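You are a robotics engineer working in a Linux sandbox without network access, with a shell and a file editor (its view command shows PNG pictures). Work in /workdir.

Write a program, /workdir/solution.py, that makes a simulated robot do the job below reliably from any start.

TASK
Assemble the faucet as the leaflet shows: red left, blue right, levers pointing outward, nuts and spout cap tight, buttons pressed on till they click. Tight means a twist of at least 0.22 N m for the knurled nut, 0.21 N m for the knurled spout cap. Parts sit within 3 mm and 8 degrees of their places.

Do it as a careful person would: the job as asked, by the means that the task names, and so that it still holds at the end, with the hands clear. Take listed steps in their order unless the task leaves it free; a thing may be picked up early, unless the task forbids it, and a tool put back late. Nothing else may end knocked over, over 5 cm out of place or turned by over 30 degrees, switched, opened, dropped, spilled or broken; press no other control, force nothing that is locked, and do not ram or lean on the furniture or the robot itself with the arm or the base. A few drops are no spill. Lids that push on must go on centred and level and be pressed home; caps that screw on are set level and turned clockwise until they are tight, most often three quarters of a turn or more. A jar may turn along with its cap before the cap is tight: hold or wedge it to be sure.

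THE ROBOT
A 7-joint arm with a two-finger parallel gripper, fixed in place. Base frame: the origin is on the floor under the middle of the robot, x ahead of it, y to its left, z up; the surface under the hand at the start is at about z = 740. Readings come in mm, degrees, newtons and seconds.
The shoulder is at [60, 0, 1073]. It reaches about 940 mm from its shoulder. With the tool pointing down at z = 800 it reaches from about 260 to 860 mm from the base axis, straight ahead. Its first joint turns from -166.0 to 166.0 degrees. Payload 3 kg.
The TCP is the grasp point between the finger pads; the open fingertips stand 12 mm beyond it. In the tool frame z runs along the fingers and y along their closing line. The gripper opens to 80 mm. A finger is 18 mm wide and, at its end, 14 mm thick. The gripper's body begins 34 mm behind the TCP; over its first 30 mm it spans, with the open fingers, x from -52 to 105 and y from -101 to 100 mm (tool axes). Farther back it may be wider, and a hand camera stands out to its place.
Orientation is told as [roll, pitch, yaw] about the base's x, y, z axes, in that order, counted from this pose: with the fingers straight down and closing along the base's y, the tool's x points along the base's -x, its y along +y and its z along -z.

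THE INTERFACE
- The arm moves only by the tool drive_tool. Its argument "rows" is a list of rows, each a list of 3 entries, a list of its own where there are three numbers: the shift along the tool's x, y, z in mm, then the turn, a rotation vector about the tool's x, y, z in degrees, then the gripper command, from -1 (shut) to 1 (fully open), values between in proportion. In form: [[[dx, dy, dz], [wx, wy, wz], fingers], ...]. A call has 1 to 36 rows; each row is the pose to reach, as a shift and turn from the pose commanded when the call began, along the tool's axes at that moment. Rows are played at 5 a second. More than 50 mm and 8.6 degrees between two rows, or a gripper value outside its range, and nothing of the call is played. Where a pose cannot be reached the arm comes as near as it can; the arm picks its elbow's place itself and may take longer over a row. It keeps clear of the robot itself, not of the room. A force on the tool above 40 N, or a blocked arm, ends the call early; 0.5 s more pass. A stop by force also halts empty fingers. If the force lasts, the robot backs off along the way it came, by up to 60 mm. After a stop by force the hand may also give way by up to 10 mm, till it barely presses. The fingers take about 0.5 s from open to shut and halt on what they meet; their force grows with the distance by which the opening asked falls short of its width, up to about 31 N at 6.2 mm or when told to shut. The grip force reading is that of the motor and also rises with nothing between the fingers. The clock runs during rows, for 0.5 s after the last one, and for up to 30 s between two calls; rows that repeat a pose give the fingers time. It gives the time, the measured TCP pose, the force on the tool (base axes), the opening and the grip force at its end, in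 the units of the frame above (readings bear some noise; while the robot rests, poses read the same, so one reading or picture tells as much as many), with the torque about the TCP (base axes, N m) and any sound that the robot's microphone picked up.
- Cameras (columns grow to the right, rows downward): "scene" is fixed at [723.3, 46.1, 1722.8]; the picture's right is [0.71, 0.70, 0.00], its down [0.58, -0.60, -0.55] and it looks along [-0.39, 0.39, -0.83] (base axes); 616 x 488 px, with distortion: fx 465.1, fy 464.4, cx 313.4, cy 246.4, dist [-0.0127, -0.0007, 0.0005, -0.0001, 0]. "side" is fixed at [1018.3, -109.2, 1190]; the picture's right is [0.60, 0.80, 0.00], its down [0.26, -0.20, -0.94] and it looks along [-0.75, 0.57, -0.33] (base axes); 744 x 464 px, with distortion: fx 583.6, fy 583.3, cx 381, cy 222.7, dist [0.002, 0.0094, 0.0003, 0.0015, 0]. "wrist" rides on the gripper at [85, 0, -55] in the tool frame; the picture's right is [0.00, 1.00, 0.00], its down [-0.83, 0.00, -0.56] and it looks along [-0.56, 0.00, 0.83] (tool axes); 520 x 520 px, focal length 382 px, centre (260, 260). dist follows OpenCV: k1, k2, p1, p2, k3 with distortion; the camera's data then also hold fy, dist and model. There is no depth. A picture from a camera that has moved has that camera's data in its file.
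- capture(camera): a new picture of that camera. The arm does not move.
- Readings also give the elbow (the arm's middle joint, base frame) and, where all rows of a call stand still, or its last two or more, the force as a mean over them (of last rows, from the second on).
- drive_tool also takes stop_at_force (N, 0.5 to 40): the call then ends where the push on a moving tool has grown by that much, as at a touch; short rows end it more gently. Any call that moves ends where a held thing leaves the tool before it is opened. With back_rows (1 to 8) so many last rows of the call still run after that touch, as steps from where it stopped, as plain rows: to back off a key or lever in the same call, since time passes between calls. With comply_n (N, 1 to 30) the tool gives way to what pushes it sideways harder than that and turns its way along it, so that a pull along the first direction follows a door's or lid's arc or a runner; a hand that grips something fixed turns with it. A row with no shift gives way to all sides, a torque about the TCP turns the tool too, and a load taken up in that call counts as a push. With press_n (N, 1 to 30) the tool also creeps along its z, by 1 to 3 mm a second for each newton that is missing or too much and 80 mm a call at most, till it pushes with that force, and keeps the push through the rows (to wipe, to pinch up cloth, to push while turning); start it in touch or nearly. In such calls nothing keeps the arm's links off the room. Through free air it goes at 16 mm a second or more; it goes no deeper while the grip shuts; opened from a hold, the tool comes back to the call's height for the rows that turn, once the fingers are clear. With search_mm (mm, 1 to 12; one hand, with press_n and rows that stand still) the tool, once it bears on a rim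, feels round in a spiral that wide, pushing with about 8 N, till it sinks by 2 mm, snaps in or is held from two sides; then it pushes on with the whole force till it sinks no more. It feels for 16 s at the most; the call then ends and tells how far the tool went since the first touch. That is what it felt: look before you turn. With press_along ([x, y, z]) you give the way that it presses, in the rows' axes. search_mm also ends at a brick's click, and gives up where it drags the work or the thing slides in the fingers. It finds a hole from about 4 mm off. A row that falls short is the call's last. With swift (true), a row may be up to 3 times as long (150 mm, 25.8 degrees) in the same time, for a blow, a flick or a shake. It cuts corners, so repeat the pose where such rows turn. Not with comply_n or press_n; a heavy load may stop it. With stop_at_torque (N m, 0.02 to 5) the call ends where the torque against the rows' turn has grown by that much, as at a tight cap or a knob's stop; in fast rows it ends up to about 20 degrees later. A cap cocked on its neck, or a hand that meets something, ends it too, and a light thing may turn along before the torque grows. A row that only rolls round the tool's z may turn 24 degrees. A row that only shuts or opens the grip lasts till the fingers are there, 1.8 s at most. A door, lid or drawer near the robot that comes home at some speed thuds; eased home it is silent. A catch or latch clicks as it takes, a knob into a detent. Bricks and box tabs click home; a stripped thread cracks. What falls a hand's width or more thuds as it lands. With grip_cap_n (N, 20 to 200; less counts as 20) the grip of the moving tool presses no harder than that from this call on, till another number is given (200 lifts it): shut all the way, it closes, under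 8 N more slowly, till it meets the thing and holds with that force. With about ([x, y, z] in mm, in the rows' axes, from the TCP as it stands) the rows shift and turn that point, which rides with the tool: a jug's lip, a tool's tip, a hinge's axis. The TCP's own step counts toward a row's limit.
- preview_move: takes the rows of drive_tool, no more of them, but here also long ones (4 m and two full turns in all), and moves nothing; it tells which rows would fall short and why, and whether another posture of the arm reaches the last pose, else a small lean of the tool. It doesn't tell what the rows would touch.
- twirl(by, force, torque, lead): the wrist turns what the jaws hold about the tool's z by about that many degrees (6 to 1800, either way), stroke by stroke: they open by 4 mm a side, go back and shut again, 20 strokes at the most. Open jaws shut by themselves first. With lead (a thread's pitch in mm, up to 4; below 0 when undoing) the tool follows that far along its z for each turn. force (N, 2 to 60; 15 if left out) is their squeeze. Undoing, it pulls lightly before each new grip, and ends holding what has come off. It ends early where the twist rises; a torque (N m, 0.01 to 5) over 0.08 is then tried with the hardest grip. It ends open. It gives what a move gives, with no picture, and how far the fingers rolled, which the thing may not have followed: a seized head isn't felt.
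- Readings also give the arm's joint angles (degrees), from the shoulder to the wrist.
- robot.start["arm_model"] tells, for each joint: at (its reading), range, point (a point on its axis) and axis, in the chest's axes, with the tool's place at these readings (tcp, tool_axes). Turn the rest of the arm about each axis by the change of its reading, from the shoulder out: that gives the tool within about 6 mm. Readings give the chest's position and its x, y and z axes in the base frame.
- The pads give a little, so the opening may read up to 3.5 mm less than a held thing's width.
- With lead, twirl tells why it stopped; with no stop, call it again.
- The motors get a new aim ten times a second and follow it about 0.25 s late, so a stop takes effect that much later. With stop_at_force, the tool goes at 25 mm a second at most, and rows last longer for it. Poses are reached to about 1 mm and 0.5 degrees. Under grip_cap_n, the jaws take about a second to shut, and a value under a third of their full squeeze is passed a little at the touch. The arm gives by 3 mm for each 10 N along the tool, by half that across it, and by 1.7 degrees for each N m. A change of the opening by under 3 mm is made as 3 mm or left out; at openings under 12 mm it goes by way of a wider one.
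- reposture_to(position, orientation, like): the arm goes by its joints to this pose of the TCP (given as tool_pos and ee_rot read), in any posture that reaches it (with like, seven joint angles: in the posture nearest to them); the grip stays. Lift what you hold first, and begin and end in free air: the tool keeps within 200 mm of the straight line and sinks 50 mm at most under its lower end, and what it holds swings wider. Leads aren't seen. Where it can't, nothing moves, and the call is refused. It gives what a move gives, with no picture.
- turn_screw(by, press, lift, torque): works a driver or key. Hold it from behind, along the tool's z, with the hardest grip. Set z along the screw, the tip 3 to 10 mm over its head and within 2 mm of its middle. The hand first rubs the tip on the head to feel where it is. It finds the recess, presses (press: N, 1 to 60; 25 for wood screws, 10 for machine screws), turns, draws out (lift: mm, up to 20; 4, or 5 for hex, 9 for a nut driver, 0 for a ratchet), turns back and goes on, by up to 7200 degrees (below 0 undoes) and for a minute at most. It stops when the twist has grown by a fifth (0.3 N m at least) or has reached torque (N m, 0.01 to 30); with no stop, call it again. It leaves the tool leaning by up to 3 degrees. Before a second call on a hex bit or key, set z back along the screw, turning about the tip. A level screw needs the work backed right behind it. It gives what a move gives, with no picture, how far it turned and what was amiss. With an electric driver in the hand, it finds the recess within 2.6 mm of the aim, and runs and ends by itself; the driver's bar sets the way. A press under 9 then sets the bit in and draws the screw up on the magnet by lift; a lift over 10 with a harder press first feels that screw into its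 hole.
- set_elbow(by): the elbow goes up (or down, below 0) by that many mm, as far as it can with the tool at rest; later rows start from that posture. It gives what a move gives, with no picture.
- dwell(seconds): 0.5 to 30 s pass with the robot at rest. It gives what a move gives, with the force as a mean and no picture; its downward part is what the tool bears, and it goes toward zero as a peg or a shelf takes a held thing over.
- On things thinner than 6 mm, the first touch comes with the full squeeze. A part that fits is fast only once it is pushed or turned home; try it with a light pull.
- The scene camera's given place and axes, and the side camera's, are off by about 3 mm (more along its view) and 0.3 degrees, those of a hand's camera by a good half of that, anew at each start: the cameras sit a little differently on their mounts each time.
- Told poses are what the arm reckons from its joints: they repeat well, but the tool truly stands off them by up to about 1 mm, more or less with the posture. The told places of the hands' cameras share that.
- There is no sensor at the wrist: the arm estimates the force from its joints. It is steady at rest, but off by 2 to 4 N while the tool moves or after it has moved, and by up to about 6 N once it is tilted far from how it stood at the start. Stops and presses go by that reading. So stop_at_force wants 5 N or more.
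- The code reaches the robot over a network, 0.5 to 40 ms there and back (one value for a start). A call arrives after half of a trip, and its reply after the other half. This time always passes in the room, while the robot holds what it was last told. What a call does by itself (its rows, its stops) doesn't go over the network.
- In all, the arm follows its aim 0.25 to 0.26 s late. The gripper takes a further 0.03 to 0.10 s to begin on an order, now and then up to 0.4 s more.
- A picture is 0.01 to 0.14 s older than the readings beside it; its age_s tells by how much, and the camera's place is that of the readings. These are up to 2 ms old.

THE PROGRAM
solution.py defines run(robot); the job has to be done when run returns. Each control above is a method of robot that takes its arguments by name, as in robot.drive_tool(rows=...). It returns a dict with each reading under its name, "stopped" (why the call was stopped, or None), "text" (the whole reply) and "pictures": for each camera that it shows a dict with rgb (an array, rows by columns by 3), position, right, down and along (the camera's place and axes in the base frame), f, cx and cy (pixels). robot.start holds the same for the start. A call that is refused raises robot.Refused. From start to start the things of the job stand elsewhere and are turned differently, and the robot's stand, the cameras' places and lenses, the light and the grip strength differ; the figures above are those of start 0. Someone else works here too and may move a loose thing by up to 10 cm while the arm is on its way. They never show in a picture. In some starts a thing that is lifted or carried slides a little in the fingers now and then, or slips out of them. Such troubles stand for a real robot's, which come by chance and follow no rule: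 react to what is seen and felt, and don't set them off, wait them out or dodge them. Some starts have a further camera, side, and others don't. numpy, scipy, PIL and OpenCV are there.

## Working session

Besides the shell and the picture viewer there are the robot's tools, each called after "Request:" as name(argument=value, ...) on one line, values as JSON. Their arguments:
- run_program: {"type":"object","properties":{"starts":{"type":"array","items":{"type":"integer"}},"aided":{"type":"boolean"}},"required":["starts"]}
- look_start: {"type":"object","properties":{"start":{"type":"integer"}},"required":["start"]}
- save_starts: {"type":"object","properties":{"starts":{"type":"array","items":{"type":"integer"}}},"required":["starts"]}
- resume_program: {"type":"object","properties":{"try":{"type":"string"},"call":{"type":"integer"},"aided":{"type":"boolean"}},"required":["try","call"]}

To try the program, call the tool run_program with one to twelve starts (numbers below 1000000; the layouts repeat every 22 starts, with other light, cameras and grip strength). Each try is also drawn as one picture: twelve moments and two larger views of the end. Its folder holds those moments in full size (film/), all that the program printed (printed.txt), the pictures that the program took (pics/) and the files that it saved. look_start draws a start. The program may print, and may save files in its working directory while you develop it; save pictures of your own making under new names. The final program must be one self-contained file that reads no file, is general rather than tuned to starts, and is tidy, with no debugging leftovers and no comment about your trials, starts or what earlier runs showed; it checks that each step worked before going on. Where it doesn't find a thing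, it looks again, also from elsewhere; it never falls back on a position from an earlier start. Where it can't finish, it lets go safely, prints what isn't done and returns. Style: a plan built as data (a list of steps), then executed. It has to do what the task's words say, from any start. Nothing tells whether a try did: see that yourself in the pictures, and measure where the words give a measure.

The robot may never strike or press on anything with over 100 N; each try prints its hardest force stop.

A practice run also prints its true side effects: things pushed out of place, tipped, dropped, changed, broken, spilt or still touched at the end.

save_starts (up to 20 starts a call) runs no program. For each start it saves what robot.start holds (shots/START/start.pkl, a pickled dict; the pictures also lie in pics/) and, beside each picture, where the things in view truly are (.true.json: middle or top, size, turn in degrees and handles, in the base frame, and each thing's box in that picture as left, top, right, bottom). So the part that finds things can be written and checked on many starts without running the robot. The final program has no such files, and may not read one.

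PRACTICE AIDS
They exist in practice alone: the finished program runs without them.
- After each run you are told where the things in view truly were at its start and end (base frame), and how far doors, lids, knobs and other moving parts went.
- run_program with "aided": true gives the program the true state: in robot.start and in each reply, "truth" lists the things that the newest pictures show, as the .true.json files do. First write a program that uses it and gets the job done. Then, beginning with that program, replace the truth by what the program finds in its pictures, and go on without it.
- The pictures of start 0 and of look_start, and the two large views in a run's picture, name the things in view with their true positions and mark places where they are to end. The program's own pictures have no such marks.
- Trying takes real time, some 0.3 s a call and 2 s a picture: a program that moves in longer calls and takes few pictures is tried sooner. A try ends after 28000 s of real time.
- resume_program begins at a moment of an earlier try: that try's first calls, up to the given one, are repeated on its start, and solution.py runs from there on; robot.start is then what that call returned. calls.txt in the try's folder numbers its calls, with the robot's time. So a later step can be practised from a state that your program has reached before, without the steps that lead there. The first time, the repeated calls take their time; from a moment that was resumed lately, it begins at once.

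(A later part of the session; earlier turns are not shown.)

```bash
cd /workdir; cat src/f_room.py src/g_move.py src/h_survey.py src/i_grasp.py
```

```text
# ---------------------------------------------------------------------------------------- room

class Thing:
    def __init__(self, kind, pose, stance=None):
        self.kind, self.shape, self.stance = kind, SHAPES[kind], stance
        self.seated, self.wound = False, 0.0
        self.put(pose)

    def put(self, pose):
        self.pose, self.middle = pose, carry(pose, self.shape.middle)
        corners = carry(pose, self.shape.corners)
        self.low, self.high = corners.min(0), corners.max(0)
        self.patches = {}

    def patch(self, margin):
        """Its heights on a millimetre grid, widened by the margin, and the grid's first corner."""
        corner = np.floor(self.low[:2]).astype(int) - margin - 1
        if margin not in self.patches and margin:
            disk = cv2.getStructuringElement(cv2.MORPH_ELLIPSE, (2 * margin + 1,) * 2)
            self.patches[margin] = cv2.dilate(np.pad(self.patch(0)[0], margin), disk)
        elif margin not in self.patches:
            heights = np.zeros(np.ceil(self.high[:2]).astype(int) + 2 - corner, np.float32)
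            for solid in self.shape.solids:
                cells = carry(self.pose, solid.corners)[:, :2] - corner
                i, j = lattice(*map(np.arange, cells.min(0).astype(int), cells.max(0) + 1)).astype(int).T
                heights[i, j] = np.maximum(heights[i, j], solid.tops(self.pose, corner + np.column_stack([i, j])))
            self.patches[0] = heights
        return self.patches[margin], corner


class Relief:
    """How high the things stand, seen from above and widened by a margin."""
    HALF = 1500

    def __init__(self, things, margin, floor=TABLE_Z):
        self.floor = floor
        self.heights = np.zeros((2 * self.HALF,) * 2, np.float32)
        for thing in things:
            patch, (i, j) = thing.patch(margin)
            window = self.heights[i + self.HALF:, j + self.HALF:][:patch.shape[0], :patch.shape[1]]
            np.maximum(window, patch[:window.shape[0], :window.shape[1]], out=window)

    def depth(self, points):
        """How far each point lies under it."""
        cells = np.clip(points[..., :2] + self.HALF + 0.5, 0, 2 * self.HALF - 1).astype(int)
        return np.maximum(self.heights[cells[..., 0], cells[..., 1]], self.floor) - points[..., 2]


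@lru_cache(maxsize=16)
def relief_of(placed_things, margin, floor):
    return Relief([thing for thing, _ in placed_things], margin, floor)


def deck_guesses(view):
    """Poses of the deck, best first, that put one of its brass fittings on a brass patch."""
    middles, areas = view.blobs("brass", 5)
    spots = view.on_plane(middles[np.argsort(-areas)], TABLE_Z + DECK_HEIGHT + 13) - 13 * UP
    guesses = []
    for spot in spots[abs(np.hypot(*spots[:, :2].T) - 600) < 300][:12]:
        poses = [frame(spot, bearing(spot) - 90 + angle) for angle in span(60, 3)]
        shifts = lattice(span(112, 4), span(16, 4), [0])
        guesses.append(max((sweep(DECK_FROM_AFAR, [pose], [view], shifts @ pose[:3, :3].T) for pose in poses),
                           key=by_mark))
    return sorted(guesses, key=by_mark, reverse=True)


def find_leaflet(deck, views):
    shifts = lattice(span(250, 5), span(140, 5), [0]) @ deck[:3, :3].T
    _, pose = sweep(LEAFLET, yawed(deck @ frame((0, 220, -DECK_HEIGHT)), span(24, 2)), views, shifts)
    pose = fit(LEAFLET, pose, views, [5, 5, 0, 0, 0, 2])
    return marks_of(LEAFLET, pose, views)[0], pose
# ---------------------------------------------------------------------------- moving and looking

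TALLEST_LOOSE = TABLE_Z + 90
MOST_STRAIN = 2.8


class Mover:
    """Takes the hand, and what it holds, from place to place without touching what is known."""

    def __init__(self, robot):
        self.arm = Arm(robot)
        self.deck = self.leaflet = self.work_area = None
        self.loose = []
        self.held = self.grip = None

    def things(self, but=None):
        return [thing for thing in (self.deck, self.leaflet, *self.loose) if thing not in (None, but, self.held)]

    def relief(self, margin, but=None, floor=TABLE_Z):
        return relief_of(tuple((thing, thing.pose.tobytes()) for thing in self.things(but)), margin, floor)

    def rise(self, poses, opening, margin, but=None, floor=TABLE_Z, load=(), tucked=False):
        """How far each pose has to rise for the arm to pass over the things, widened by the margin.

        Tucked fingers may be under the rim of the deck."""
        relief, fingers = self.relief(margin, but, floor), riding(poses, finger_skin(round(opening)))
        depths = [relief.depth(fingers), relief.depth(riding(poses, BODY_SKIN)) + 2,
                  self.relief(22, but).depth(self.arm.link_points(poses)) + 5,
                  relief.depth(riding(poses, np.reshape(load, (-1, 3))))]
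        if tucked:
            x, y, z = np.moveaxis(carry(inverse(self.deck.pose), fingers), -1, 0)
            depths[0][(abs(x) < 130) & (abs(y) > 22) & (abs(y - 6.5) < 53.5 + margin) & (z < -20)] = -1
        return np.concatenate(depths, 1).max(1)

    def routes(self, goal):
        """Ways to the goal, the easiest first, that turn as the last joint allows."""
        start, shoulder = self.arm.pose, self.arm.shoulder
        first, last = tool_angles(start), tool_angles(goal)
        swing = wrap(bearing(goal[:3, 3] - shoulder) - bearing(start[:3, 3] - shoulder))
        unwinding = self.arm.reading["joint angles"][6] - posture_for(shoulder, goal[None]).twist[0]
        last[0] = wrap(last[0], first[0] + swing + unwinding)
        count = int(max(np.linalg.norm(goal[:3, 3] - start[:3, 3]) / 32, np.abs(last - first).max() / 6)) + 2
        routes = []
        for ease in (0.0, 0.4, 0.8):
            route = []
            for share in np.linspace(0, 1, count):
                origin = start[:3, 3] + share * (goal[:3, 3] - start[:3, 3])
                angles = first + share * (last - first)
                pull = ease * np.sin(np.pi * share)
                outward = (origin - shoulder) * [1, 1, 0]
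                route.append(tool_frame(origin + pull * (540 * unit(outward) - outward),
                                        angles[0], *(1 - pull) * angles[1:]))
            routes.append(self.raised(np.array(route)))
        return sorted(routes, key=lambda poses: max(self.arm.strain(poses).max(), 0.5))

    def raised(self, route):
        """The route, as high as it has to be, with one rise and one fall."""
        load = carry(inverse(self.grip.grasp), self.held.shape.corners[::3]) if self.held else ()
        needed = route[:, 2, 3] + np.maximum(self.rise(route, self.arm.opening, 22, None, TALLEST_LOOSE, load) + 12, 0)
        route[:, 2, 3] = np.minimum(np.maximum.accumulate(needed), np.maximum.accumulate(needed[::-1])[::-1])
        route[:, 2, 3] = maximum_filter1d(route[:, 2, 3], 5)
        return route

    def way_to(self, goal, then=()):
        """Waypoints to the goal, if the arm can follow them and then the further poses."""
        for route in self.routes(goal)[:2]:
            way = [route[0], *route, route[-1], goal]
            if self.arm.can_follow(way + list(then)):
                return way
        return None

    def go(self, way, step=45.0):
        stop = self.arm.follow(way, step=min(step, 36) if self.held else step)
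        if stop:
            raise Trouble(f"the arm was stopped on its way: {stop}")

    def go_to_one_of(self, goals, then=lambda index: ()):
        """Goes to the first goal that the arm can reach, if need be from a fresh posture, and tells which."""
        for fresh in (False, True):
            if fresh and len(goals):
                self.refresh_posture(goals[0])
            for index, goal in enumerate(goals):
                way = self.way_to(goal, then(index))
                if way:
                    self.go(way)
                    return index
        return None

    def rise_to(self, height):
        self.arm.follow([shifted(self.arm.pose, max(height - self.arm.pose[2, 3], 0) * UP)], step=35)

    def refresh_posture(self, goal):
        """Goes by the joints to an easy pose, high up and facing the goal."""
        azimuth = float(np.clip(bearing(goal[:3, 3] - self.arm.shoulder), -100, 100))
        self.rise_to(1120)
        origin = self.arm.shoulder + 460 * towards(azimuth) + 50 * UP
        self.arm.reposture(tool_frame(origin, azimuth), like=[azimuth, -10, 0, 110, 0, 80, -45])

    def viewpoints(self, target, distance, slants=(0, 12, 24, 36), liked=0.0, yaws=span(179, 15), but=None):
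        """The easiest poses from which the wrist camera has the target in the middle of its picture."""
        choices = lattice(yaws, slants)
        poses = np.array([tool_frame((0, 0, 0), yaw, CAMERA_SLANT - slant) for yaw, slant in choices])
        cameras = poses @ self.arm.mount
        eyes = target - distance * cameras[:, :3, 2]
        poses[:, :3, 3] = eyes - cameras[:, :3, 3]
        strain = self.arm.strain(poses)
        twist = posture_for(self.arm.shoulder, poses).twist - self.arm.reading["joint angles"][6]
        cost = 3 * strain + abs(choices[:, 1] - liked) / 15 + abs(twist) / 120
        free = (strain < 0.8) & (self.rise(poses, 80.0, 14) < -12)
        found = []
        for index in np.argsort(cost):
            around = target + lattice([-14, 14], [-14, 14], [0]) + 35 * unit(eyes[index] - target)
            if free[index] and len(found) < 3 and not any(
                    thing.shape.hides(thing.pose, eyes[index], around).any() for thing in self.things(but)):
                found.append(poses[index])
        return found

    def look(self, target, distance, **wishes):
        """A list of one view of the target, or of none where the hand cannot get a sight of it."""
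        for farther in (0, 50, 120):
            if self.go_to_one_of(self.viewpoints(target, distance + farther, **wishes)) is not None:
                return [self.arm.photograph()]
        return []
class Surveyor(Mover):
    """Finds the deck, what stands round it, and the parts."""

    def find_deck(self):
        """From the fixed camera if it can; else it swings the arm and looks again, with the hand's too."""
        arm = self.arm
        views = [View(arm.robot.start["pictures"]["scene"])]
        heading = bearing(arm.pose[:3, 3])
        for swing in (-40, 40, -80, 80, 0):
            for view in views:
                for mark, guess in deck_guesses(view)[:2]:
                    if mark > 0.4 and self.confirm_deck(guess):
                        return
            azimuth = np.clip(heading + swing, -110, 110)
            self.go_to_one_of([tool_frame(480 * towards(azimuth) + 1150 * UP, azimuth)])
            views = [arm.photograph(), arm.fixed_view()]
        raise Trouble("the deck was not found")

    def confirm_deck(self, guess):
        views = self.look(guess[:3, 3], 400)
        mark, pose = sweep(DECK, yawed(guess, span(4, 1)), views, level_shifts(30, 1.5))
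        if mark >= 0.3:
            self.deck = Thing("deck", fit(DECK, pose, views, [3, 3, 0, 0, 0, 1]))
        return mark >= 0.3

    def find_leaflet(self):
        for attempt in range(3):
            views = [self.arm.fixed_view()]
            mark, pose = find_leaflet(self.deck.pose, views)
            if mark < 0.35:
                views = self.look(carry(self.deck.pose, [100 * (attempt - 1), 220, 0]), 480, liked=20)
                mark, pose = find_leaflet(self.deck.pose, views)
            if mark >= 0.35:
                self.leaflet = Thing("leaflet", pose)
                return

    def calibrate(self):
        """Looks at the deck from all round, near and far, to place both it and the wrist camera."""
        deck, views = self.deck.pose, []
        for turn, x, distance, slant in ((-90, -102, 180, 34), (-90, 0, 300, 0), (0, 102, 180, 34), (0, -102, 190, 5),
                                         (90, -102, 180, 34), (90, 102, 190, 5), (180, 102, 180, 34),
                                         (180, 0, 300, 10)):
            views += self.look(carry(deck, [x, -10, 13]), distance, slants=(slant, 20), liked=slant,
                               yaws=bearing(deck[:3, 3]) + turn + span(30, 10), but=self.deck)
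        deck, self.arm.mount = fit_deck_and_mount(deck, self.arm.mount, views)
        self.deck.put(frame(deck[:3, 3], bearing(deck[:3, 0])))
        if marks_of(DECK, self.deck.pose, views)[0] < 0.5:
            raise Trouble("the pictures of the deck do not agree")

    def missing(self):
        counts = {kind: count - sum(thing.kind == kind for thing in self.loose) for kind, count in COUNTS.items()}
        return {kind: count for kind, count in counts.items() if count > 0}

    def find_missing(self, views, middles):
        """Searches the table round the middles for the things that are not accounted for."""
        covers = [carry(self.deck.pose, DECK_TOP)]
        covers += [carry(self.leaflet.pose, LEAFLET.corners)] if self.leaflet else []
        cells = busy_cells(middles, [view.without(covers) for view in views])
        for kind, count in self.missing().items():
            self.loose += search(kind, count, cells, views, self.things())

    def survey(self):
        """Looks over the whole table, and once more from other places if something is missing."""
        views = []
        for front, back, first in ((-150, 130, 450), (-90, 80, 360)):
            row = np.arange(-first, first + 1, 180)
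            for x, y in [(x, front) for x in row] + [(x, back) for x in row[::-1]]:
                views += self.look(carry(self.deck.pose, [x, y, -DECK_HEIGHT]), 400, slants=(0, 12, 24, 36, 48))
            self.find_missing(views, carry(self.deck.pose, lattice(span(650, CELL), span(360, CELL), [-DECK_HEIGHT])))
            if not self.missing():
                return

    def take_stock(self):
        self.find_deck()
        self.find_leaflet()
        self.calibrate()
        self.survey()
        middles = np.array([thing.middle[:2] for thing in self.things()], np.float32)
        self.work_area = cv2.convexHull(middles)

    def hunt(self, part):
        """Looks for the part round where it last was, then everywhere."""
        self.loose.remove(part)
        before, views = list(self.loose), []
        spot = part.middle * [1, 1, 0] + TABLE_Z * UP
        for turn in (-60, 60):
            views += self.look(spot, 330, yaws=bearing(spot) + turn + span(50, 10), liked=12)
        self.find_missing(views, spot + level_shifts(150, CELL))
        if part.kind in self.missing():
            self.survey()
        found = [thing for thing in self.loose if thing.kind == part.kind and thing not in before]
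        self.loose = [thing for thing in self.loose if thing not in found[:1]] + [part]
        if not found:
            raise Trouble(f"the {part.kind} was not found")
        part.stance = found[0].stance
        part.put(found[0].pose)

    def recognise(self, part, views):
        """Whether the views show the part at about its place. If so its pose is bettered."""
        others = self.things(part)
        angles = span(9, 3) if part.stance.doubt[5] and part.stance.doubt[3] < 1 else [0]
        _, pose = sweep(part.shape, yawed(part.pose, angles), views, level_shifts(6, 0.75), others)
        pose = fit(part.shape, pose, views, part.stance.doubt, others, reaches=(6, 4, 3, 2, 1.5, 1.5))
        mark = marks_of(part.shape, pose, views, others=others)[0]
        if mark >= FAINT:
            part.put(pose)
        return mark >= FAINT
# ------------------------------------------------------------------------------------- grasping

# A way to take a part: the TCP and the ends of the lines that the pads touch, as (x, z) in the part's
# frame; the hand's yaws there and its rolls about the first line; the width between the pads; a cost;
# and the angles by which the closing pads may swing the part round on the table.
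Pinch = namedtuple("Pinch", "at lines yaws rolls width cost swings", defaults=[0.0, (0,)])
MAKESHIFT = 3.0


def upright_pinch(z, low, high, width, yaws=(0,), cost=0.0):
    return Pinch((0, z), [((0, low), (0, high))], yaws, [0], width, cost)


CARTRIDGE_PINCHES = [upright_pinch(67, 52, 72, 8, (0, 90)), upright_pinch(50, 31, 52, 12.5, range(0, 180, 15), 1.0)]
PINCHES = {
    "ring": [upright_pinch(4.5, 0.5, 7.6, 54)],
    "nut": [upright_pinch(20, 1, 19, 41)],
    "bell": [upright_pinch(26, 1, 24, 48.5)],
    "lever": [upright_pinch(15, 1, 16.7, 27, (0, 180)),
              upright_pinch(15, 1, 16.7, 27, [yaw + more for yaw in (0, 180) for more in span(66, 6) if more], 0.3),
              Pinch((22.5, 14), [((0, 2), (0, 16)), ((53, 8), (53, 14))],
                    [yaw + more for yaw in (90, 270) for more in span(15, 5)], [0], 72, MAKESHIFT),
              Pinch((45, 13), [((38, 11), (53, 11))], (0, 180), [0], 10.5, MAKESHIFT, span(45, 15))],
    "spout": [Pinch((31, 31), [((24, 25.3), (38, 30))], (0, 180), (0, -12, 12, -24, 24), 20.5)],
    "cap": [upright_pinch(13, 1, 13, 30)],
    "rod": [upright_pinch(83, 74, 83, 14)],
    "red cartridge": CARTRIDGE_PINCHES, "blue cartridge": CARTRIDGE_PINCHES,
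    "red button": [upright_pinch(6, 1, 9.7, 19)], "blue button": [upright_pinch(6, 1, 9.7, 19)],
}
SLACK, FINGER_GAP = 12.0, 1.2

Grip = namedtuple("Grip", "cost tool grasp width opening pull")


def symmetries(kind):
    """The turns that leave a part looking the same."""
    step = 360 if kind in ("lever", "spout") else 180 if "cartridge" in kind else 10
    return np.array([frame(yaw=yaw) for yaw in range(0, 360, step)])


def grips_on(part, pinch):
    """Ways to take the part as it lies, in groups that hold it alike."""
    at = np.array([pinch.at[0], 0, pinch.at[1]])
    ends = np.insert(np.array(pinch.lines, float), 1, 0, axis=2)
    lines, lengths = np.linspace(ends[:, 0], ends[:, 1], 20), np.linalg.norm(ends[:, 1] - ends[:, 0], axis=1)
    for yaw, pitch, roll, swing in lattice(pinch.yaws, range(-180, 180, 5), pinch.rolls, pinch.swings):
        grasp = turned(tool_frame(at, yaw, pitch), roll * unit(ends[0, 1] - ends[0, 0]), ends[0, 0])
        poses = turned(part.pose, swing * UP, carry(part.pose, at)) @ symmetries(part.kind)
        tools = poses @ grasp
        poses = poses[(tools[:, 2, 2] < -0.38) & (abs(tools[:, 2, 1]) < 0.06 + abs(roll) / 50)]
        if not len(poses):
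            continue
        tool, opening = poses[0] @ grasp, min(pinch.width + SLACK + abs(swing) / 2, 80)
        lift = max(part.low[2] + FINGER_GAP - carry(tool, finger_skin(opening))[:, 2].min(), 0)
        for aside, higher in lattice((0, -3.5, 3.5, -6.5, 6.5), (0, 4, 7.5)[:3 if pinch.cost >= MAKESHIFT else 1]):
            moved = grasp @ frame(((lift + higher) * UP + aside * unit(np.cross(tool[:3, 1], UP))) @ tool[:3, :3])
            x, _, z = np.moveaxis(carry(inverse(moved), lines), -1, 0)
            touch = (np.mean((abs(x) < 8.5) & (z > -7) & (z < 11.7), 0) * lengths).min()
            if touch >= 3.4:
                cost = (tilt_of(tool @ FINGERS_DOWN) / 70 + abs(roll) / 30 + abs(swing) / 40 + (aside / 5) ** 2
                        + higher / 8 + 2 / touch)
                yield Grip(pinch.cost + cost, poses @ moved, moved, pinch.width, opening, np.zeros(3))


def fouls(shape, grasp, width):
    """Whether more than the pads would touch the part."""
    points = carry(grasp, np.vstack([finger_skin(width + 3.5, 2.5), BODY_SKIN + 1.5 * UP]))
    points = points[np.linalg.norm(points - shape.middle, axis=1) < shape.radius + 1]
    return any((solid.distance(points) < 0.4).any() for solid in shape.solids)


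def backed(tool, length):
    """The pose so much higher up that the pads stay in their planes."""
    return shifted(tool, length * unit(UP - tool[2, 1] * tool[:3, 1]))


def grasp_in(view, shape, grasp):
    """The grasp that the view shows, if that clearly differs from the one expected."""
    tool, down = view.tool, backed(view.tool, -1)[:3, 3] - view.tool[:3, 3]
    taken, pivot = tool @ inverse(grasp), tool.copy()
    pivot[:3, :3] = np.column_stack([np.cross(tool[:3, 1], down), tool[:3, 1], down])
    best = marks_of(shape, fit(shape, taken, [view], (0.03, 0.3, 0.05, 0.1, 0.2, 0.1), pivot=pivot), [view])[0]
    for angles, better in (([0], 0.1), ([angle for angle in span(24, 3) if abs(angle) > 3], 0.2)):
        swung = [turned(taken, angle * tool[:3, 1], tool[:3, 3]) for angle in angles]
        pose = sweep(shape, swung, [view], np.outer(np.arange(-2, 14, 0.5), down))[1]
        pose = fit(shape, pose, [view], (0.03, 0.3, 0.5, 0.1, 0.2 if len(angles) == 1 else 1, 0.1), pivot=pivot)
        mark = marks_of(shape, pose, [view])[0]
        if mark > max(best + better, 0.4):
            best, grasp = mark, inverse(pose) @ tool
    return grasp
```

```bash
cd /workdir; cat src/j_handle.py src/k_job.py
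```

```text
class Handler(Surveyor):
    """Picks parts up and sets them down."""

    def effort(self, poses, opening, but=None, drop=0.0, tucked=False):
        """What it costs to stand at each pose, or up to drop above it, and how far above that is."""
        lifts = np.maximum(self.rise(poses, opening, 3, but, tucked=tucked), 0)
        costs = np.full(len(poses), np.inf)
        free = lifts <= drop
        if free.any():
            poses = np.array([shifted(pose, lift * UP) for pose, lift in zip(poses[free], lifts[free])])
            strain = self.arm.strain(poses)
            cramped = sum(self.rise(poses, opening, margin, but, tucked=tucked) > 6 for margin in (7, 13))
            costs[free] = np.where(strain > MOST_STRAIN, np.inf, 3 * strain + 0.4 * cramped + 0.04 * lifts[free])
        return costs, lifts

    def releases(self, part, grip, goals, drop):
        """Costs and poses of the hand for letting go of the part at or just over a goal, the easiest first."""
        tools = np.concatenate([goal @ symmetries(part.kind) @ grip.grasp for goal in goals])
        tools = tools[tools[:, 2, 2] < -0.3]
        costs, lifts = self.effort(tools, grip.width + 8, part, drop) if len(tools) else ([], [])
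        return [(costs[k], shifted(tools[k], lifts[k] * UP)) for k in np.argsort(costs) if np.isfinite(costs[k])]

    def approaches(self, part, group, near_deck):
        """The grips of a group that are in the clear: from above, or from the side under the deck's rim."""
        tools = group.tool[self.rise(group.tool, group.opening, 3, part, tucked=near_deck) <= 0]
        load = carry(inverse(group.grasp), part.shape.corners[::2])
        rim = relief_of(((self.deck, self.deck.pose.tobytes()),), 2, 0)
        for reach in (0, 15, -15, 30, -30)[:5 if near_deck else 1] if len(tools) else ():
            pulls = reach * unit(np.cross(tools[:, :3, 1], UP))
            costs = self.effort(tools, group.opening, part, tucked=bool(reach))[0]
            costs += abs(posture_for(self.arm.shoulder, tools).twist - self.arm.reading["joint angles"][6]) / 600
            if near_deck:
                costs[rim.depth(riding(tools, load) + pulls[:, None]).max(1) > 0] = np.inf
            for k in [k for k in np.argsort(costs) if np.isfinite(costs[k])][:4]:
                way = np.array([shifted(tools[k], share * pulls[k]) for share in (1, 0.5)])
                if not reach or (self.rise(way[:1], group.opening, 1)[0] <= 0 and
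                                 self.rise(way, group.opening, 1, tucked=True).max() <= 0):
                    yield group._replace(cost=group.cost + costs[k] + abs(reach) / 50, tool=tools[k], pull=pulls[k])

    def grips_for(self, part, goals, drop, makeshift=False):
        """Unlike grips with which the part can be both taken and put at a goal, the easiest first."""
        groups = [group for pinch in PINCHES[part.kind] if makeshift or pinch.cost < MAKESHIFT
                  for group in grips_on(part, pinch)]
        if not groups:
            return []
        near_deck = part.low[2] < TABLE_Z + 5 and Relief([self.deck], 45, 0).depth(part.middle) > 0
        strains = self.arm.strain(np.concatenate([group.tool for group in groups]))
        strains = np.minimum.reduceat(strains, np.cumsum([0] + [len(group.tool) for group in groups[:-1]]))
        found = []
        for least, group in sorted(((group.cost + 3 * strain, group) for group, strain in zip(groups, strains)
                                    if strain <= MOST_STRAIN), key=by_mark):
            if least > min((grip.cost for grip in found), default=np.inf) + (0 if len(found) > 8 else 1.5):
                break
            grips = list(self.approaches(part, group, near_deck))
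            if grips and not fouls(part.shape, group.grasp, group.width):
                for cost, _ in self.releases(part, group, goals, drop)[:1]:
                    found += [grip._replace(cost=grip.cost + cost) for grip in grips]
        chosen = []
        for grip in sorted(found, key=by_mark):
            if len(chosen) < 8 and all(np.linalg.norm(difference(grip.tool, other.tool)[1]) > 9 for other in chosen):
                chosen.append(grip)
        return chosen

    def inspect(self, part):
        """Views of the part from close by; it is looked for if it is no longer there."""
        for _ in range(3):
            views = self.look(part.middle, 170, liked=18, but=part)
            if not views or self.recognise(part, views):
                return views
            self.hunt(part)
        raise Trouble(f"the {part.kind} is not where it seemed to be")

    def pick(self, part, views, grips):
        """Takes the part with the first of the grips that the arm can reach. Tells whether there was one."""
        arm = self.arm
        hovers = [shifted(grip.tool, grip.pull + max(part.high[2] + 30 - grip.tool[2, 3], 42) * UP) for grip in grips]
        index = self.go_to_one_of(hovers, lambda index: [grips[index].tool])
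        if index is None:
            return False
        grip, before = grips[index], part.pose
        arm.open(max(grip.opening, 50))
        close = arm.photograph()
        if not self.recognise(part, [close]):
            raise Trouble(f"the {part.kind} is gone from under the hand")
        if np.linalg.norm(part.pose[:3, 3] - before[:3, 3]) > 4:
            raise Trouble(f"the {part.kind} has moved")
        part.put(fit(part.shape, part.pose, [close, *views], part.stance.doubt, self.things(part)))
        tool = part.pose @ inverse(before) @ grip.tool
        arm.fingers = grip.opening / 40 - 1
        self.go([shifted(backed(tool, max(part.high[2] - tool[2, 3], 0) + 17), grip.pull)] * 2)
        stop = arm.follow([shifted(tool, grip.pull), tool], step=4, stop_at_force=8)
        if stop and np.linalg.norm(arm.pose[:3, 3] - tool[:3, 3]) > 2.5:
            raise Trouble(f"the fingers met something on their way to the {part.kind}")
        if not stop:
            arm.settle(tool, 0.8)
        arm.open(0)
        shift, turn = difference(tool, arm.pose)
        self.held = part
        self.grip = grip._replace(grasp=nudged(grip.grasp, np.append(shift, turn) * [1, 0, 1, 0, 1, 0]))
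        self.feel_load()
        self.go([shifted(arm.pose, step) for step in (4 * UP, grip.pull + 6 * UP, grip.pull + 25 * UP)], step=12)
        self.go([shifted(arm.pose, 25 * UP)])
        return True

    def feel_load(self):
        if not -4 < self.arm.opening - self.grip.width < 2.5:
            raise Trouble(f"the fingers stand at {self.arm.opening:.0f} mm, so they do not hold the {self.held.kind}")

    def check_grasp(self):
        """Sees whether the part has slid down or swung round in the fingers."""
        view = self.arm.photograph()
        self.feel_load()
        self.grip = self.grip._replace(grasp=grasp_in(view, self.held.shape, self.grip.grasp))

    def held_pose(self, tool=None):
        return (self.arm.pose if tool is None else tool) @ inverse(self.grip.grasp)

    def let_go(self):
        arm = self.arm
        self.held.put(self.held_pose())
        self.held = None
        arm.open(self.grip.width + 8)
        arm.follow([backed(arm.pose, 10), backed(arm.pose, 28), shifted(backed(arm.pose, 28), 12 * UP)])

    def bring(self, goals, entry, drop):
        """Takes the held part to just above the height of entry. Gives the hand's pose for letting go."""
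        part = self.held
        releases = [pose for _, pose in self.releases(part, self.grip, goals, drop)[:6]]
        heights = [entry - carry(self.held_pose(pose), part.shape.corners)[:, 2].min() for pose in releases]
        index = self.go_to_one_of([shifted(pose, (height + 17) * UP) for pose, height in zip(releases, heights)],
                                  lambda index: [releases[index]])
        if index is None:
            raise Trouble(f"the {part.kind} cannot be put there as it is held")
        meant = self.held_pose(releases[index])
        self.check_grasp()
        release = meant @ self.grip.grasp
        self.arm.settle(shifted(release, (heights[index] + 7) * UP))
        return release

    def lower(self, release):
        """Goes down to the pose, by feel. Tells how far above it the hand was held up."""
        stop = self.arm.follow([shifted(release, -0.5 * UP)], step=3, stop_at_force=7)
        self.feel_load()
        return self.arm.pose[2, 3] - release[2, 3] if stop else 0.0

    def free_spots(self, part):
        """Open places on the table, between the things that stand on it, at an easy reach."""
        spots = carry(self.deck.pose, lattice(span(450, 25), span(250, 25), [-DECK_HEIGHT]))
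        spots = spots[[cv2.pointPolygonTest(self.work_area, tuple(spot[:2]), True) > 25 for spot in spots]]
        room = sum(self.relief(margin, part).depth(spots) < 1 for margin in (45, 70, 100, 130))
        cost = abs(np.linalg.norm((spots - self.arm.shoulder)[:, :2], axis=1) - 560) / 60 - room
        chosen = []
        for k in np.argsort(cost):
            if room[k] and len(chosen) < 3 and all(np.linalg.norm(spots[k] - spot) > 80 for spot in chosen):
                chosen.append(spots[k])
        return chosen

    def resting_poses(self, part, stance):
        """Poses for the part in that stance at the open places, clear of the other things."""
        yaws = [0] if len(stance.yaws) == 1 else range(0, 360, 45)
        poses = [frame(spot, yaw) @ stance.poses[0] for spot in self.free_spots(part) for yaw in yaws]
        relief = self.relief(15, part, 0)
        return [pose for pose in poses if relief.depth(carry(pose, part.shape.corners)).max() < 0]

    def put_down(self, goals, stance):
        part = self.held
        self.lower(self.bring(goals, TABLE_Z, 2.0))
        self.let_go()
        part.stance = stance
# ------------------------------------------------------------------------------------- the job

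# A part's place in the deck's frame: x, y and yaw; the heights of its underside where it comes onto
# what carries it, where it rests, and where it ends once it is fastened; and how it is fastened.
Step = namedtuple("Step", "name kind x y yaw entry rest home fasten")
LEFT, RIGHT = -VALVE_X, VALVE_X
PLAN = [
    Step("left base ring", "ring", LEFT, 0, 0, 26, 0, 0, None),
    Step("middle base ring", "ring", 0, 0, 0, 68, 0, 0, None),
    Step("right base ring", "ring", RIGHT, 0, 0, 26, 0, 0, None),
    Step("red cartridge", "red cartridge", LEFT, 0, 90, 26, 2, 2, None),
    Step("blue cartridge", "blue cartridge", RIGHT, 0, 90, 26, 2, 2, None),
    Step("left nut", "nut", LEFT, 0, 0, 82, 20, 16, "wind"),
    Step("right nut", "nut", RIGHT, 0, 0, 82, 20, 16, "wind"),
    Step("left bell cover", "bell", LEFT, 0, 0, 82, 9, 9, None),
    Step("right bell cover", "bell", RIGHT, 0, 0, 82, 9, 9, None),
    Step("left lever", "lever", LEFT, 0, 180, 82, 56, 56, None),
    Step("right lever", "lever", RIGHT, 0, 0, 82, 56, 56, None),
    Step("red button", "red button", LEFT, 0, 0, 82, 76, 74.5, "press"),
    Step("blue button", "blue button", RIGHT, 0, 0, 82, 76, 74.5, "press"),
    Step("spout", "spout", 0, 0, -90, 68, 9, 9, None),
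    Step("spout cap", "cap", 0, 0, 0, 68, 61, 55, "twirl"),
    Step("lift rod", "rod", 0, 35, 0, 50, -21, -21, None),
]
ATTEMPTS = 4
NUT_TRAVEL = 1100


def drop_for(step):
    """How far the part may slide down by itself: what carries it has to guide it all the way."""
    return float(np.clip(step.entry - step.rest - 20, 0.5, 25))


class Fitter(Handler):
    """Carries out the steps of the plan."""

    def seat(self, step, height):
        return self.deck.pose @ frame((step.x, step.y, height), step.yaw)

    def carry_out(self, step):
        part = self.choose(step.kind, self.seat(step, step.home)[:3, 3])
        for _ in range(ATTEMPTS):
            try:
                if not (part.seated or part.stance or self.find_on_seat(part, step)):
                    self.hunt(part)
                if not part.seated:
                    self.take(part, step)
                    self.insert(part, step)
                if step.fasten:
                    getattr(self, step.fasten)(part, step)
                self.confirm(part, step)
                return
            except Trouble as trouble:
                print(f"{step.name}: {trouble}")
                self.recover()
        raise Trouble(f"{ATTEMPTS} attempts failed")

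    def choose(self, kind, near):
        for again in (False, True):
            if again:
                self.survey()
            parts = [part for part in self.loose if part.kind == kind and not part.seated]
            if parts:
                return min(parts, key=lambda part: np.linalg.norm(part.middle - near))
        raise Trouble(f"no {kind} was found")

    def recover(self):
        """Leaves the hand empty and in the clear. A part whose place is not known has no stance."""
        arm, part = self.arm, self.held
        if part:
            try:
                self.feel_load()
                self.rise_to(arm.pose[2, 3] + 25)
                stance = stances_of(part.kind)[0]
                self.put_down(self.resting_poses(part, stance), stance)
                return
            except Trouble:
                part.put(self.held_pose())
                self.held = part.stance = None
                arm.open(self.grip.opening)
        self.rise_to(arm.pose[2, 3] + 40)

    def take(self, part, step):
        """Picks the part up for its seat. Where no grip serves for both, it is first put elsewhere."""
        seats = [self.seat(step, step.rest)]
        for _ in range(3):
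            views = self.inspect(part)
            grips = self.grips_for(part, seats, drop_for(step))
            if self.pick(part, views, [grip for grip in grips if grip.cost < 4.5]):
                return
            goals = [pose for pose in self.resting_poses(part, part.stance)[:16]
                     if any(grip.cost < 3.5 for grip in self.grips_for(Thing(part.kind, pose), seats, drop_for(step)))]
            moves = self.grips_for(part, goals, 2.0, makeshift=True) if goals else []
            if grips and (not moves or moves[0].cost > grips[0].cost - 1) and self.pick(part, views, grips):
                return
            if not self.pick(part, views, moves):
                break
            self.put_down(goals, part.stance)
        raise Trouble(f"there is no way to take the {part.kind}")

    def insert(self, part, step):
        self.arm.heard = ""
        release = self.bring([self.seat(step, step.rest)], self.seat(step, step.entry)[2, 3], drop_for(step))
        short = self.lower(release)
        if short > 2.5:
            self.arm.push(8, search_mm=4)
            short = self.lower(release) if self.arm.pose[2, 3] > release[2, 3] + 2.5 else 0
        if short > min(10, step.entry - step.rest - 2):
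            raise Trouble(f"the {part.kind} sticks {short:.0f} mm above its seat")
        self.let_go()
        part.put(self.seat(step, step.rest))
        part.seated, part.stance = short <= 2.5, None
        if not (part.seated or self.find_on_seat(part, step) and part.seated):
            raise Trouble(f"the {part.kind} has not gone down onto its seat")

    def confirm(self, part, step):
        """Looks whether the part is where it belongs."""
        home = self.seat(step, step.home)
        if not self.find_on_seat(part, step):
            part.seated, part.stance = False, None
            raise Trouble(f"the {part.kind} is not on its seat")
        shift, turn = difference(home, part.pose)
        if not part.seated or np.linalg.norm(shift) > 3.2:
            raise Trouble(f"the {part.kind} is {np.linalg.norm(shift):.0f} mm and {np.linalg.norm(turn):.0f} degrees off")
        part.put(home)

    def find_on_seat(self, part, step):
        """Whether the part shows on what is to carry it. If so it is noted whether it is down on its seat."""
        home, others = self.seat(step, step.home), self.things(part)
        if np.linalg.norm((part.pose - home)[:2, 3]) > 60:
            return False
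        keyed = len(symmetries(part.kind)) < 3
        poses = [pose for height in np.arange(step.home - 2, step.entry + 3, 1.5)
                 for pose in yawed(self.seat(step, height), span(3 * keyed, 3))]
        target, views = carry(home, [0, 0, part.shape.corners[:, 2].max() - 5]), []
        for distance, slant, turns in ((140, 38, span(179, 15)), (150, 30, span(30, 15)), (150, 30, 180 + span(30, 15))):
            views += self.look(target, distance, slants=(slant - 4, slant + 7), liked=slant,
                               yaws=bearing(self.deck.pose[:3, 0]) + turns, but=part)
            _, pose = sweep(part.shape, poses, views, level_shifts(2, 1), others, rough=False)
            pose = fit(part.shape, pose, views, (0.5, 0.5, 1.5, 1.5, 1.5, 2 * keyed), others)
            if marks_of(part.shape, pose, views, others=others)[0] >= 0.4:
                shift, turn = difference(self.seat(step, step.rest), pose)
                part.put(pose)
                part.seated = shift[2] < 3.0 and np.linalg.norm(turn) < 6
                part.stance = stances_of(part.kind)[0]._replace(doubt=(1, 1, 2, 2, 2, 4 * keyed))
                return True
        return False

    def stand_over(self, point, opening, part):
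        """Brings the hand, fingers down, to 25 mm over the point. Gives its pose at the point."""
        poses = np.array([tool_frame(point, yaw) for yaw in range(0, 360, 15)])
        costs = self.effort(poses, opening, part)[0] + abs(posture_for(self.arm.shoulder, poses).twist + 45) / 100
        poses = [poses[k] for k in np.argsort(costs)[:4] if np.isfinite(costs[k])]
        self.arm.open(opening)
        index = self.go_to_one_of([shifted(pose, 25 * UP) for pose in poses], lambda index: [poses[index]])
        if index is None:
            raise Trouble(f"the arm cannot reach the {part.kind}")
        return poses[index]

    def press(self, part, step):
        """Presses a button on with the shut fingertips until it clicks."""
        arm = self.arm
        if "snap" not in arm.heard:
            pose = self.stand_over(self.seat(step, step.rest + 12 + FINGER_TIP)[:3, 3], 0, part)
            arm.settle(shifted(pose, 5 * UP))
            arm.follow([shifted(pose, -1.0 * UP)], step=2, stop_at_force=6)
            for force in (12, 20, 28):
                if "snap" not in arm.heard:
                    arm.push(force)
            self.rise_to(arm.pose[2, 3] + 25)
        if "snap" not in arm.heard:
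            raise Trouble(f"the {part.kind} did not click")

    def twirl(self, part, step):
        """Screws the cap down from above."""
        arm = self.arm
        pose = self.stand_over(self.seat(step, step.rest + 14.5)[:3, 3], 42, part)
        arm.follow([pose], step=4, stop_at_force=8)
        arm.settle(pose)
        for _ in range(4):
            stop = arm.twirl(by=1500, force=15, torque=0.35, lead=1.5)
            if "torque" in (stop or ""):
                break
        self.rise_to(arm.pose[2, 3] + 30)
        if "torque" not in (stop or ""):
            raise Trouble("the cap did not come tight")

    def stroke_for(self, part, centre):
        """The longest easy clockwise arc of the leaning hand round the nut."""
        poses = np.array([tool_frame(centre, yaw, 45) for yaw in range(720, 0, -10)])
        costs = self.effort(poses, 54, part)[0]
        jumps = np.abs(np.diff(posture_for(self.arm.shoulder, poses).twist)) > 90
        arcs = [(costs[k:k + length].mean() + 12 / length, k, length) for length in (13, 11, 9, 7, 5, 3)
                for k in range(36) if not jumps[k:k + length - 1].any()]
        return [poses[k:k + length] for cost, k, length in sorted(arcs)[:6] if np.isfinite(cost)]

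    def wind(self, part, step):
        """Screws a nut down stroke by stroke, with the hand leaning past the stem."""
        arm = self.arm
        arcs = self.stroke_for(part, self.seat(step, 31)[:3, 3])
        arm.open(54)
        index = self.go_to_one_of([shifted(arc[0], 45 * UP) for arc in arcs], lambda index: arcs[index])
        if index is None:
            raise Trouble("there is no room to turn the nut")
        arc, stops = arcs[index], 0
        arm.follow([arc[0]], step=4, stop_at_force=8)
        for _ in range(NUT_TRAVEL // (10 * len(arc) - 10) + 10):
            arm.settle(arc[0], 0.8)
            arm.open(0)
            nearly = part.wound + 10 * len(arc) > NUT_TRAVEL - 60
            stop = arm.follow(arc[1:4] if stops else arc[1:], turn=1.7 if stops else 3.4 if nearly else 5.1,
                              stop_at_torque=0.3)
            stops = stops + 1 if "torque" in (stop or "") else 0
            if stops == 1:
                arm.follow([turned(arm.pose, -5 * UP, arc[0][:3, 3])], turn=2.5)
            turn = wrap(tool_angles(arc[0])[0] - tool_angles(arm.pose)[0])
            part.wound += turn
            arm.open(54)
            tight = stops >= (2 if part.wound > NUT_TRAVEL - 60 else 4)
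            if tight:
                break
            arm.follow(arc[:max(round(turn / 10), 1)][::-1])
        self.rise_to(arm.pose[2, 3] + 45)
        if not tight:
            raise Trouble("the nut did not come tight")
```

```bash
cd /workdir; cat dev/env.py dev/tail.py dev/x_job.py dev/t_grasp.py dev/t_feas.py dev/q.py; ls runs shots
```

```text
import glob,sys,pickle,json,time
sys.path.insert(0,'/workdir/tmp');sys.path.insert(0,'/workdir/dev')
from mont import mont
def source():
    parts=[open(f).read().strip('\n') for f in sorted(glob.glob('/workdir/src/*.py'))]
    return '\n\n\n'.join(parts)+'\n'
open('/workdir/tmp/whole.py','w').write(source())
exec(compile(source(),'/workdir/tmp/whole.py','exec'))
np.set_printoptions(suppress=True,precision=2,linewidth=200)
def oldview(run,name,mount):
    p=pickle.load(open(f'/workdir/runs/{run}_start0/{name}.pkl','rb'))
    T=np.eye(4);T[:3,:3]=p['R'];T[:3,3]=p['tool_pos']
    return View(p,T,mount,p.get('opening',80))
def overlay(view,items,centre=None,half=70,size=350,others=()):
    uv0=view.project(centre) if centre is not None else np.array([260,260.])
    s=size/(2*half)
    M=np.array([[s,0,size/2-s*uv0[0]],[0,s,size/2-s*uv0[1]]])
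    im=cv2.warpAffine((255*(view.rgb[...,::-1]/255.)**0.75).astype(np.uint8),M,(size,size),flags=cv2.INTER_CUBIC)
    for shape,pose in items:
        sk=shape.sketch(pose,view,7*view.pixel_size(pose[:3,3])/s,others)
        for u in view.project(sk.points)@M[:,:2].T+M[:,2]:
            if abs(u).max()<5000: cv2.circle(im,(int(u[0]*16),int(u[1]*16)),12,(0,255,0),-1,cv2.LINE_AA,4)
    return im
def angles(p): return Rotation.from_matrix(p[:3,:3]).as_euler('ZYX',degrees=True)
class Run:
    def __init__(s,name):
        s.dir=sorted(glob.glob(f'/workdir/runs/{name}'))[-1]
        s.L=pickle.load(open(s.dir+'/log.pkl','rb'));s.calls=s.L['calls'];s.cache={}
        s.state=s.L.get('state');s.mount=s.state['mount'] if s.state else CAMERA_MOUNT
        s.start=int(s.dir.split('start')[-1])
    def view(s,k,mount=None):
        i,tool,op=s.L['views'][k];p=dict(s.calls[i][2]['pic']);p['rgb']=cv2.imdecode(p['rgb'],1)
        v=View(p,tool,s.mount if mount is None else mount,op);v.index=i;v.truth=s.calls[i][2].get('truth');return v
    def at(s,call):
        ks=[k for k,v in enumerate(s.L['views']) if v[0]<call];return s.view(ks[-1])
    def thing(s,kind): return [t[1] for t in s.state['things'] if t[0]==kind][0]
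def bgr(v): return v.rgb[...,::-1].copy()
def rpose(e): r,p,y=e['ee_rot'];return tool_frame(e['tool_pos'],y,p,r)
def calls(r,a,b):
    for k in range(a-1,min(b,len(r.calls))):
        n,kw,e=r.calls[k]
        if n in('capture','preview_move'): print(k+1,n,e.get('would fall short','')[:120]);continue
        o={x:(np.round(v,2).tolist() if x=='press_along' else v) for x,v in kw.items() if x!='rows'}
        print(k+1,n[:5],len(kw.get('rows',[])),o or '',e['clock'],e['tool_pos'],e['ee_rot'],'F',e['force'],'T',e['torque'],e['opening'],e['grip_force'],(e['stopped'] or '')[:40],e.get('heard') or '')
NAMES={'base ring':'ring','knurled nut':'nut','bell cover':'bell','lever handle':'lever','knurled spout cap':'cap','lift rod':'rod','parts board':'tray'}
def true_pose(o):
    kind=NAMES.get(o['name'],o['name']);c=np.array(o['centre'],float)
    yaw=o['yaw']+(-90 if kind in('spout','red cartridge','blue cartridge') else 0)
    p=frame(yaw=yaw,pitch=o['tilt'] if kind=='spout' else 0)
    if 'cartridge' in kind and o['tilt']>60: p=frame(yaw=o['yaw']-90,pitch=90)@frame(yaw=90)
    return kind,shifted(p,c-carry(p,SHAPES[kind].middle))
class FakeRobot:
    def __init__(s,start): s.start=start
def offline(layout):
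    from truth import things as truths
    S=pickle.load(open(f'/workdir/shots/{layout}/start.pkl','rb'));j=Fitter(FakeRobot(S));v=View(S['pictures']['scene'])
    import os
    f=f'/workdir/tmp/deck{layout}.pkl'
    if not os.path.exists(f):
        d=deck_guesses(v)[0][1];pickle.dump((d,find_leaflet(d,[v])[1]),open(f,'wb'))
    d,l=pickle.load(open(f,'rb'));j.deck=Thing('deck',d);j.leaflet=Thing('leaflet',l)
    j.loose=[Thing(*true_pose(o)) for o in truths(layout) if NAMES.get(o['name'],o['name']) in PINCHES]
    j.work_area=cv2.convexHull(np.array([t.middle[:2] for t in j.things()],np.float32))
    for t in j.loose: t.stance=[s for s in STANCES if s.kind==t.kind][int(tilt_of(t.pose)>60)]
    return j
def job_at(r,state,joints=None):
    S=dict(r.L['start']);j=Fitter(FakeRobot(S))
    j.arm.mount, j.work_area = state["mount"], state["area"]; j.loose = []
    for kind, pose, seated, i in state["things"]:
        t = Thing(kind, pose, None if i is None else STANCES[i]); t.seated = seated
        if kind in ("deck", "leaflet"): setattr(j, kind, t)
        else: j.loose.append(t)
    return j
def state_of(r,name): return [v[1] for v in r.L['states'].values() if v[0]==name][0]
# ======================= development harness =======================
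import pickle as _pickle, time as _time, traceback as _tb
np.set_printoptions(suppress=True, precision=2, linewidth=200)
LOG = {"calls": [], "views": [], "notes": []}
def _slim(r): return {k: v for k, v in r.items() if k not in ("pictures",)}
class _Proxy:
    def __init__(s, r): s._r = r; s.start = r.start; s.Refused = r.Refused; LOG["start"] = _slim(r.start)
    def __getattr__(s, n):
        f = getattr(s._r, n)
        def g(**kw):
            t = _time.time()
            if len(LOG['calls']) > 1700: raise RuntimeError('too many calls')
            r = f(**kw); e = _slim(r); e["real"] = _time.time() - t
            for cam, p in (r.get("pictures") or {}).items():
                e["pic"] = dict(p, rgb=cv2.imencode(".png", np.asarray(p["rgb"]))[1], cam=cam)
            LOG["calls"].append((n, kw, e))
            why = str(r.get("stopped") or "")
            dull = ("stop_at_torque" in kw and "torque" in why) or "changed by as much" in why or "rose to the torque" in why or not why
            if not dull or r.get("heard") not in (None, ["snap"], "snap"):
                print(f"   [{len(LOG['calls'])}] {n[:5]}: {why[:60]} heard={r.get('heard')} pos={r.get('tool_pos')} op={r.get('opening')}")
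            return r
        return g
_photo = Arm.photograph
def _photograph(self):
    v = _photo(self); v.index = len(LOG["calls"]) - 1
    LOG["views"].append((v.index, v.tool, v.opening)); return v
Arm.photograph = _photograph
def note(*a):
    print(f"[{len(LOG['calls'])}]", *a)
def _state(job):
    return dict(mount=job.arm.mount, area=job.work_area, things=[(t.kind, t.pose, t.seated, next((i for i, s in enumerate(STANCES) if s is t.stance), None)) for t in (job.deck, job.leaflet, *job.loose) if t])
def _wrap(body):
    def run(robot):
        t = _time.time()
        try: body(_Proxy(robot))
        except Exception: print(_tb.format_exc())
        finally:
            _pickle.dump(LOG, open("log.pkl", "wb"))
            print("real", round(_time.time() - t), "cpu", round(_time.process_time()), "calls", len(LOG["calls"]), "pics", len(LOG["views"]))
    return run
LOG["marks"] = []; LOG["states"] = {}
def _spy(cls, name, tell):
    f = getattr(cls, name)
    def g(self, *a, **k):
        before = tell(self, None, None, *a)
        r = f(self, *a, **k); tell(self, before, r, *a); return r
    setattr(cls, name, g)
def _grasp(self, before, r):
    if before is None: return self.grip.grasp
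    now = self.grip.grasp
    d = difference(inverse(before), inverse(now)); rot = inverse(before)[:3, :3]
    LOG["marks"].append(("grasp", len(LOG["calls"]), self.held.kind, before, now, r))
    tcp = carry(inverse(now) @ before, [0, 0, 0])
    if np.linalg.norm(tcp) > 1 or np.linalg.norm(d[1]) > 1.5: note("  in hand", self.held.kind, tcp.round(1), (rot @ d[1]).round(1))
_spy(Handler, "check_grasp", _grasp)
def _rec(self, before, r, part, views):
    if before is None: return part.pose
    m = marks_of(part.shape, part.pose, views, others=self.things(part))[0]; d = part.pose[:3, 3] - before[:3, 3]
    LOG["marks"].append(("recognise", len(LOG["calls"]), part.kind, before, part.pose, m))
    if m < 0.4 or np.linalg.norm(d) > 3: note("  saw", part.kind, round(m, 2), d.round(1))
_spy(Surveyor, "recognise", _rec)
def _seat(self, before, r, part, step):
    if before is None: return 1
    home = self.seat(step, step.home); d = difference(home, part.pose)
    LOG["marks"].append(("seat", len(LOG["calls"]), part.kind, home, part.pose, r, _state(self)))
    if r and np.linalg.norm(d[0]) > 2.3: note("  seat", part.kind, d[0].round(1), d[1].round(1))
_spy(Fitter, "find_on_seat", _seat)
def _pick(self, before, r, part, views, grips):
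    if before is None:
        LOG["marks"].append(("pick", len(LOG["calls"]), part.kind, [tuple(g) for g in grips], _state(self))); return 1
_spy(Handler, "pick", _pick)
def _hunt(self, before, r, part):
    if before is None: return part.pose
    note("  hunted", part.kind, (part.pose[:3, 3] - before[:3, 3]).round(), "tilt", tilt_of(part.pose).round())
_spy(Surveyor, "hunt", _hunt)
def _load(j, state):
    j.arm.mount, j.work_area = state["mount"], state["area"]; j.loose = []
    for kind, pose, seated, i in state["things"]:
        t = Thing(kind, pose, None if i is None else STANCES[i]); t.seated = seated
        if kind in ("deck", "leaflet"): setattr(j, kind, t)
        else: j.loose.append(t)

def _wind(self, before, r, part, step):
    if before is None: return 1
    if not 1080 < part.wound < 1130: note("  wound", round(part.wound))
_spy(Fitter, "wind", _wind)
def body(robot):
    j = Fitter(robot)
    j.take_stock(); LOG["state"] = _state(j); LOG["survey"] = len(LOG["views"])
    if j.missing(): note("missing", j.missing())
    for step in PLAN:
        LOG["states"][len(LOG["calls"])] = (step.name, _state(j))
        try: j.carry_out(step)
        except Trouble as e:
            note(step.name, "GAVE UP", e); return
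    note("ALL DONE")
run = _wrap(body)
from env import *
def cases(names):
    for name in names:
        r=Run(name)
        for m in r.L['marks']:
            if m[0]=='grasp':
                v=r.at(m[1]);S=SHAPES[m[2]];c=carry(v.tool@inverse(m[3]),S.middle)
                os=[o for o in v.truth or [] if NAMES.get(o['name'],o['name'])==m[2] and np.linalg.norm(np.array(o['centre'])-c)<25]
                if os: yield name,m,v,os[0]
ALL=['013_start1','014_start2','014_start5','014_start20','016_start0','016_start12','016_start14','017_start11','017_start14','017_start16','017_start17']
if __name__=='__main__':
  E=[]
  for name,m,v,o in cases(ALL):
    S=SHAPES[m[2]];h=unit(np.cross(v.tool[:3,1],UP));h*=np.sign(h@v.tool[:3,0]);A=np.array([h,v.tool[:3,1],UP])
    e0=A@(o['centre']-carry(v.tool@inverse(m[3]),S.middle));e1=A@(o['centre']-carry(v.tool@inverse(m[4]),S.middle))
    E.append((*e0,*e1))
    if np.linalg.norm(e0)>2 or o['tilt']>1: print(name,m[1],m[2],'pitch',tool_angles(m[3]).round()[1],'true-nominal',e0.round(1),'true-fit',e1.round(1),'tilt',o['tilt'])
  E=np.array(E);print(len(E),np.median(E,0),1.48*np.median(abs(E-np.median(E,0)),0))
exec(open('/workdir/dev/env.py').read())
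for L in map(int,sys.argv[1:]):
    j=offline(L);out=[];t=time.time()
    for step in PLAN:
        seat,drop=j.seat(step,step.rest),float(np.clip(step.entry-step.rest-20,0.5,25))
        parts=[p for p in j.loose if p.kind==step.kind and not p.seated]
        if not parts:
            p=Thing(step.kind,j.seat(step,step.home));p.seated=True;j.loose.append(p);continue
        p=min(parts,key=lambda p:np.linalg.norm(p.middle-seat[:3,3]))
        g=j.grips_for(p,[seat],drop);tag=''
        if not g or g[0].cost>4.5:
            g2=j.grips_for(p,j.resting_poses(p,p.stance),2);tag=f"STAGE({g[0].cost if g else np.inf:.1f}) ";g=g2
        if tag or g[0].cost>2.5:
            if g:
                a=tool_angles(inverse(j.deck.pose)@g[0].tool)
                out.append(f"{tag}{step.name} c{g[0].cost:.1f} s{j.arm.strain(g[0].tool[None])[0]:.1f} {a.round().astype(int)} w{g[0].width:.0f}{' pull' if g[0].pull.any() else ''}")
            else: out.append(f"NONE {step.name}")
        p.put(j.seat(step,step.home));p.seated=True
    print(L,round(time.time()-t),' | '.join(out),flush=True)
from env import *
for name,step,kind in (('017_start14',PLAN[13],'spout'),('017_start16',PLAN[9],'lever')):
    r=Run(name);j=job_at(r,state_of(r,step.name));D=inverse(j.deck.pose)
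    m=[m for m in r.L['marks'] if m[0]=='recognise'][-1]
    t=min([t for t in j.loose if t.kind==kind],key=lambda t:np.linalg.norm(t.pose-m[4]));t.put(m[4])
    goals=j.resting_poses(t,t.stance);t0=time.time()
    print(len(goals),[(round(x.cost,1),tool_angles(D@x.tool).round(),(D@x.tool)[:3,3].round(),x.pull.round(),posture_for(j.arm.shoulder,shifted(x.tool,x.pull)[None]).stretch) for x in j.grips_for(t,goals[:16],2.0,True)],time.time()-t0)
    if kind=='spout':
        gs=list(grips_on(t,PINCHES[kind][0]));print(len(gs))
        for g in sorted(gs,key=lambda g:g.cost+3*j.arm.strain(g.tool)[0])[:6]:
            P=g.tool;rel=j.relief(3,t);F=riding(P,finger_skin(32))[0]
            print(round(g.cost,1),tool_angles(P[0]).round(),P[0][:3,3].round(),j.arm.strain(P),j.rise(P,g.opening,3,t),rel.depth(F).max(),rel.depth(riding(P,BODY_SKIN)).max(),j.relief(22,t).depth(j.arm.link_points(P)).max(),fouls(t.shape,g.grasp,g.width))
        v=r.at(m[1]);print([o for o in v.truth if o['name'] in('spout','lift rod')])
        cv2.imwrite('../tmp/a.png',overlay(v,[(SHAPES['spout'],m[4])],None,260,520))
runs:
003_start12
004_start0
005_start0
006_start0
007_start0
008_start0
009_start0
010_start0
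011_start1
011_start5
012_start46
012_start47
012_start50
012_start54
012_start56
012_start57
012_start60
012_start61
013_start0
013_start1
014_start0
014_start12
014_start14
014_start16
014_start17
014_start2
014_start20
014_start5
015_start5
016_start0
016_start12
016_start14
017_start11
017_start14
017_start16
017_start17

shots:
0
1
10
11
12
13
14
15
16
17
18
19
2
20
21
22
23
24
25
26
27
28
29
3
30
31
32
33
34
35
36
37
38
39
4
5
6
7
8
9
```

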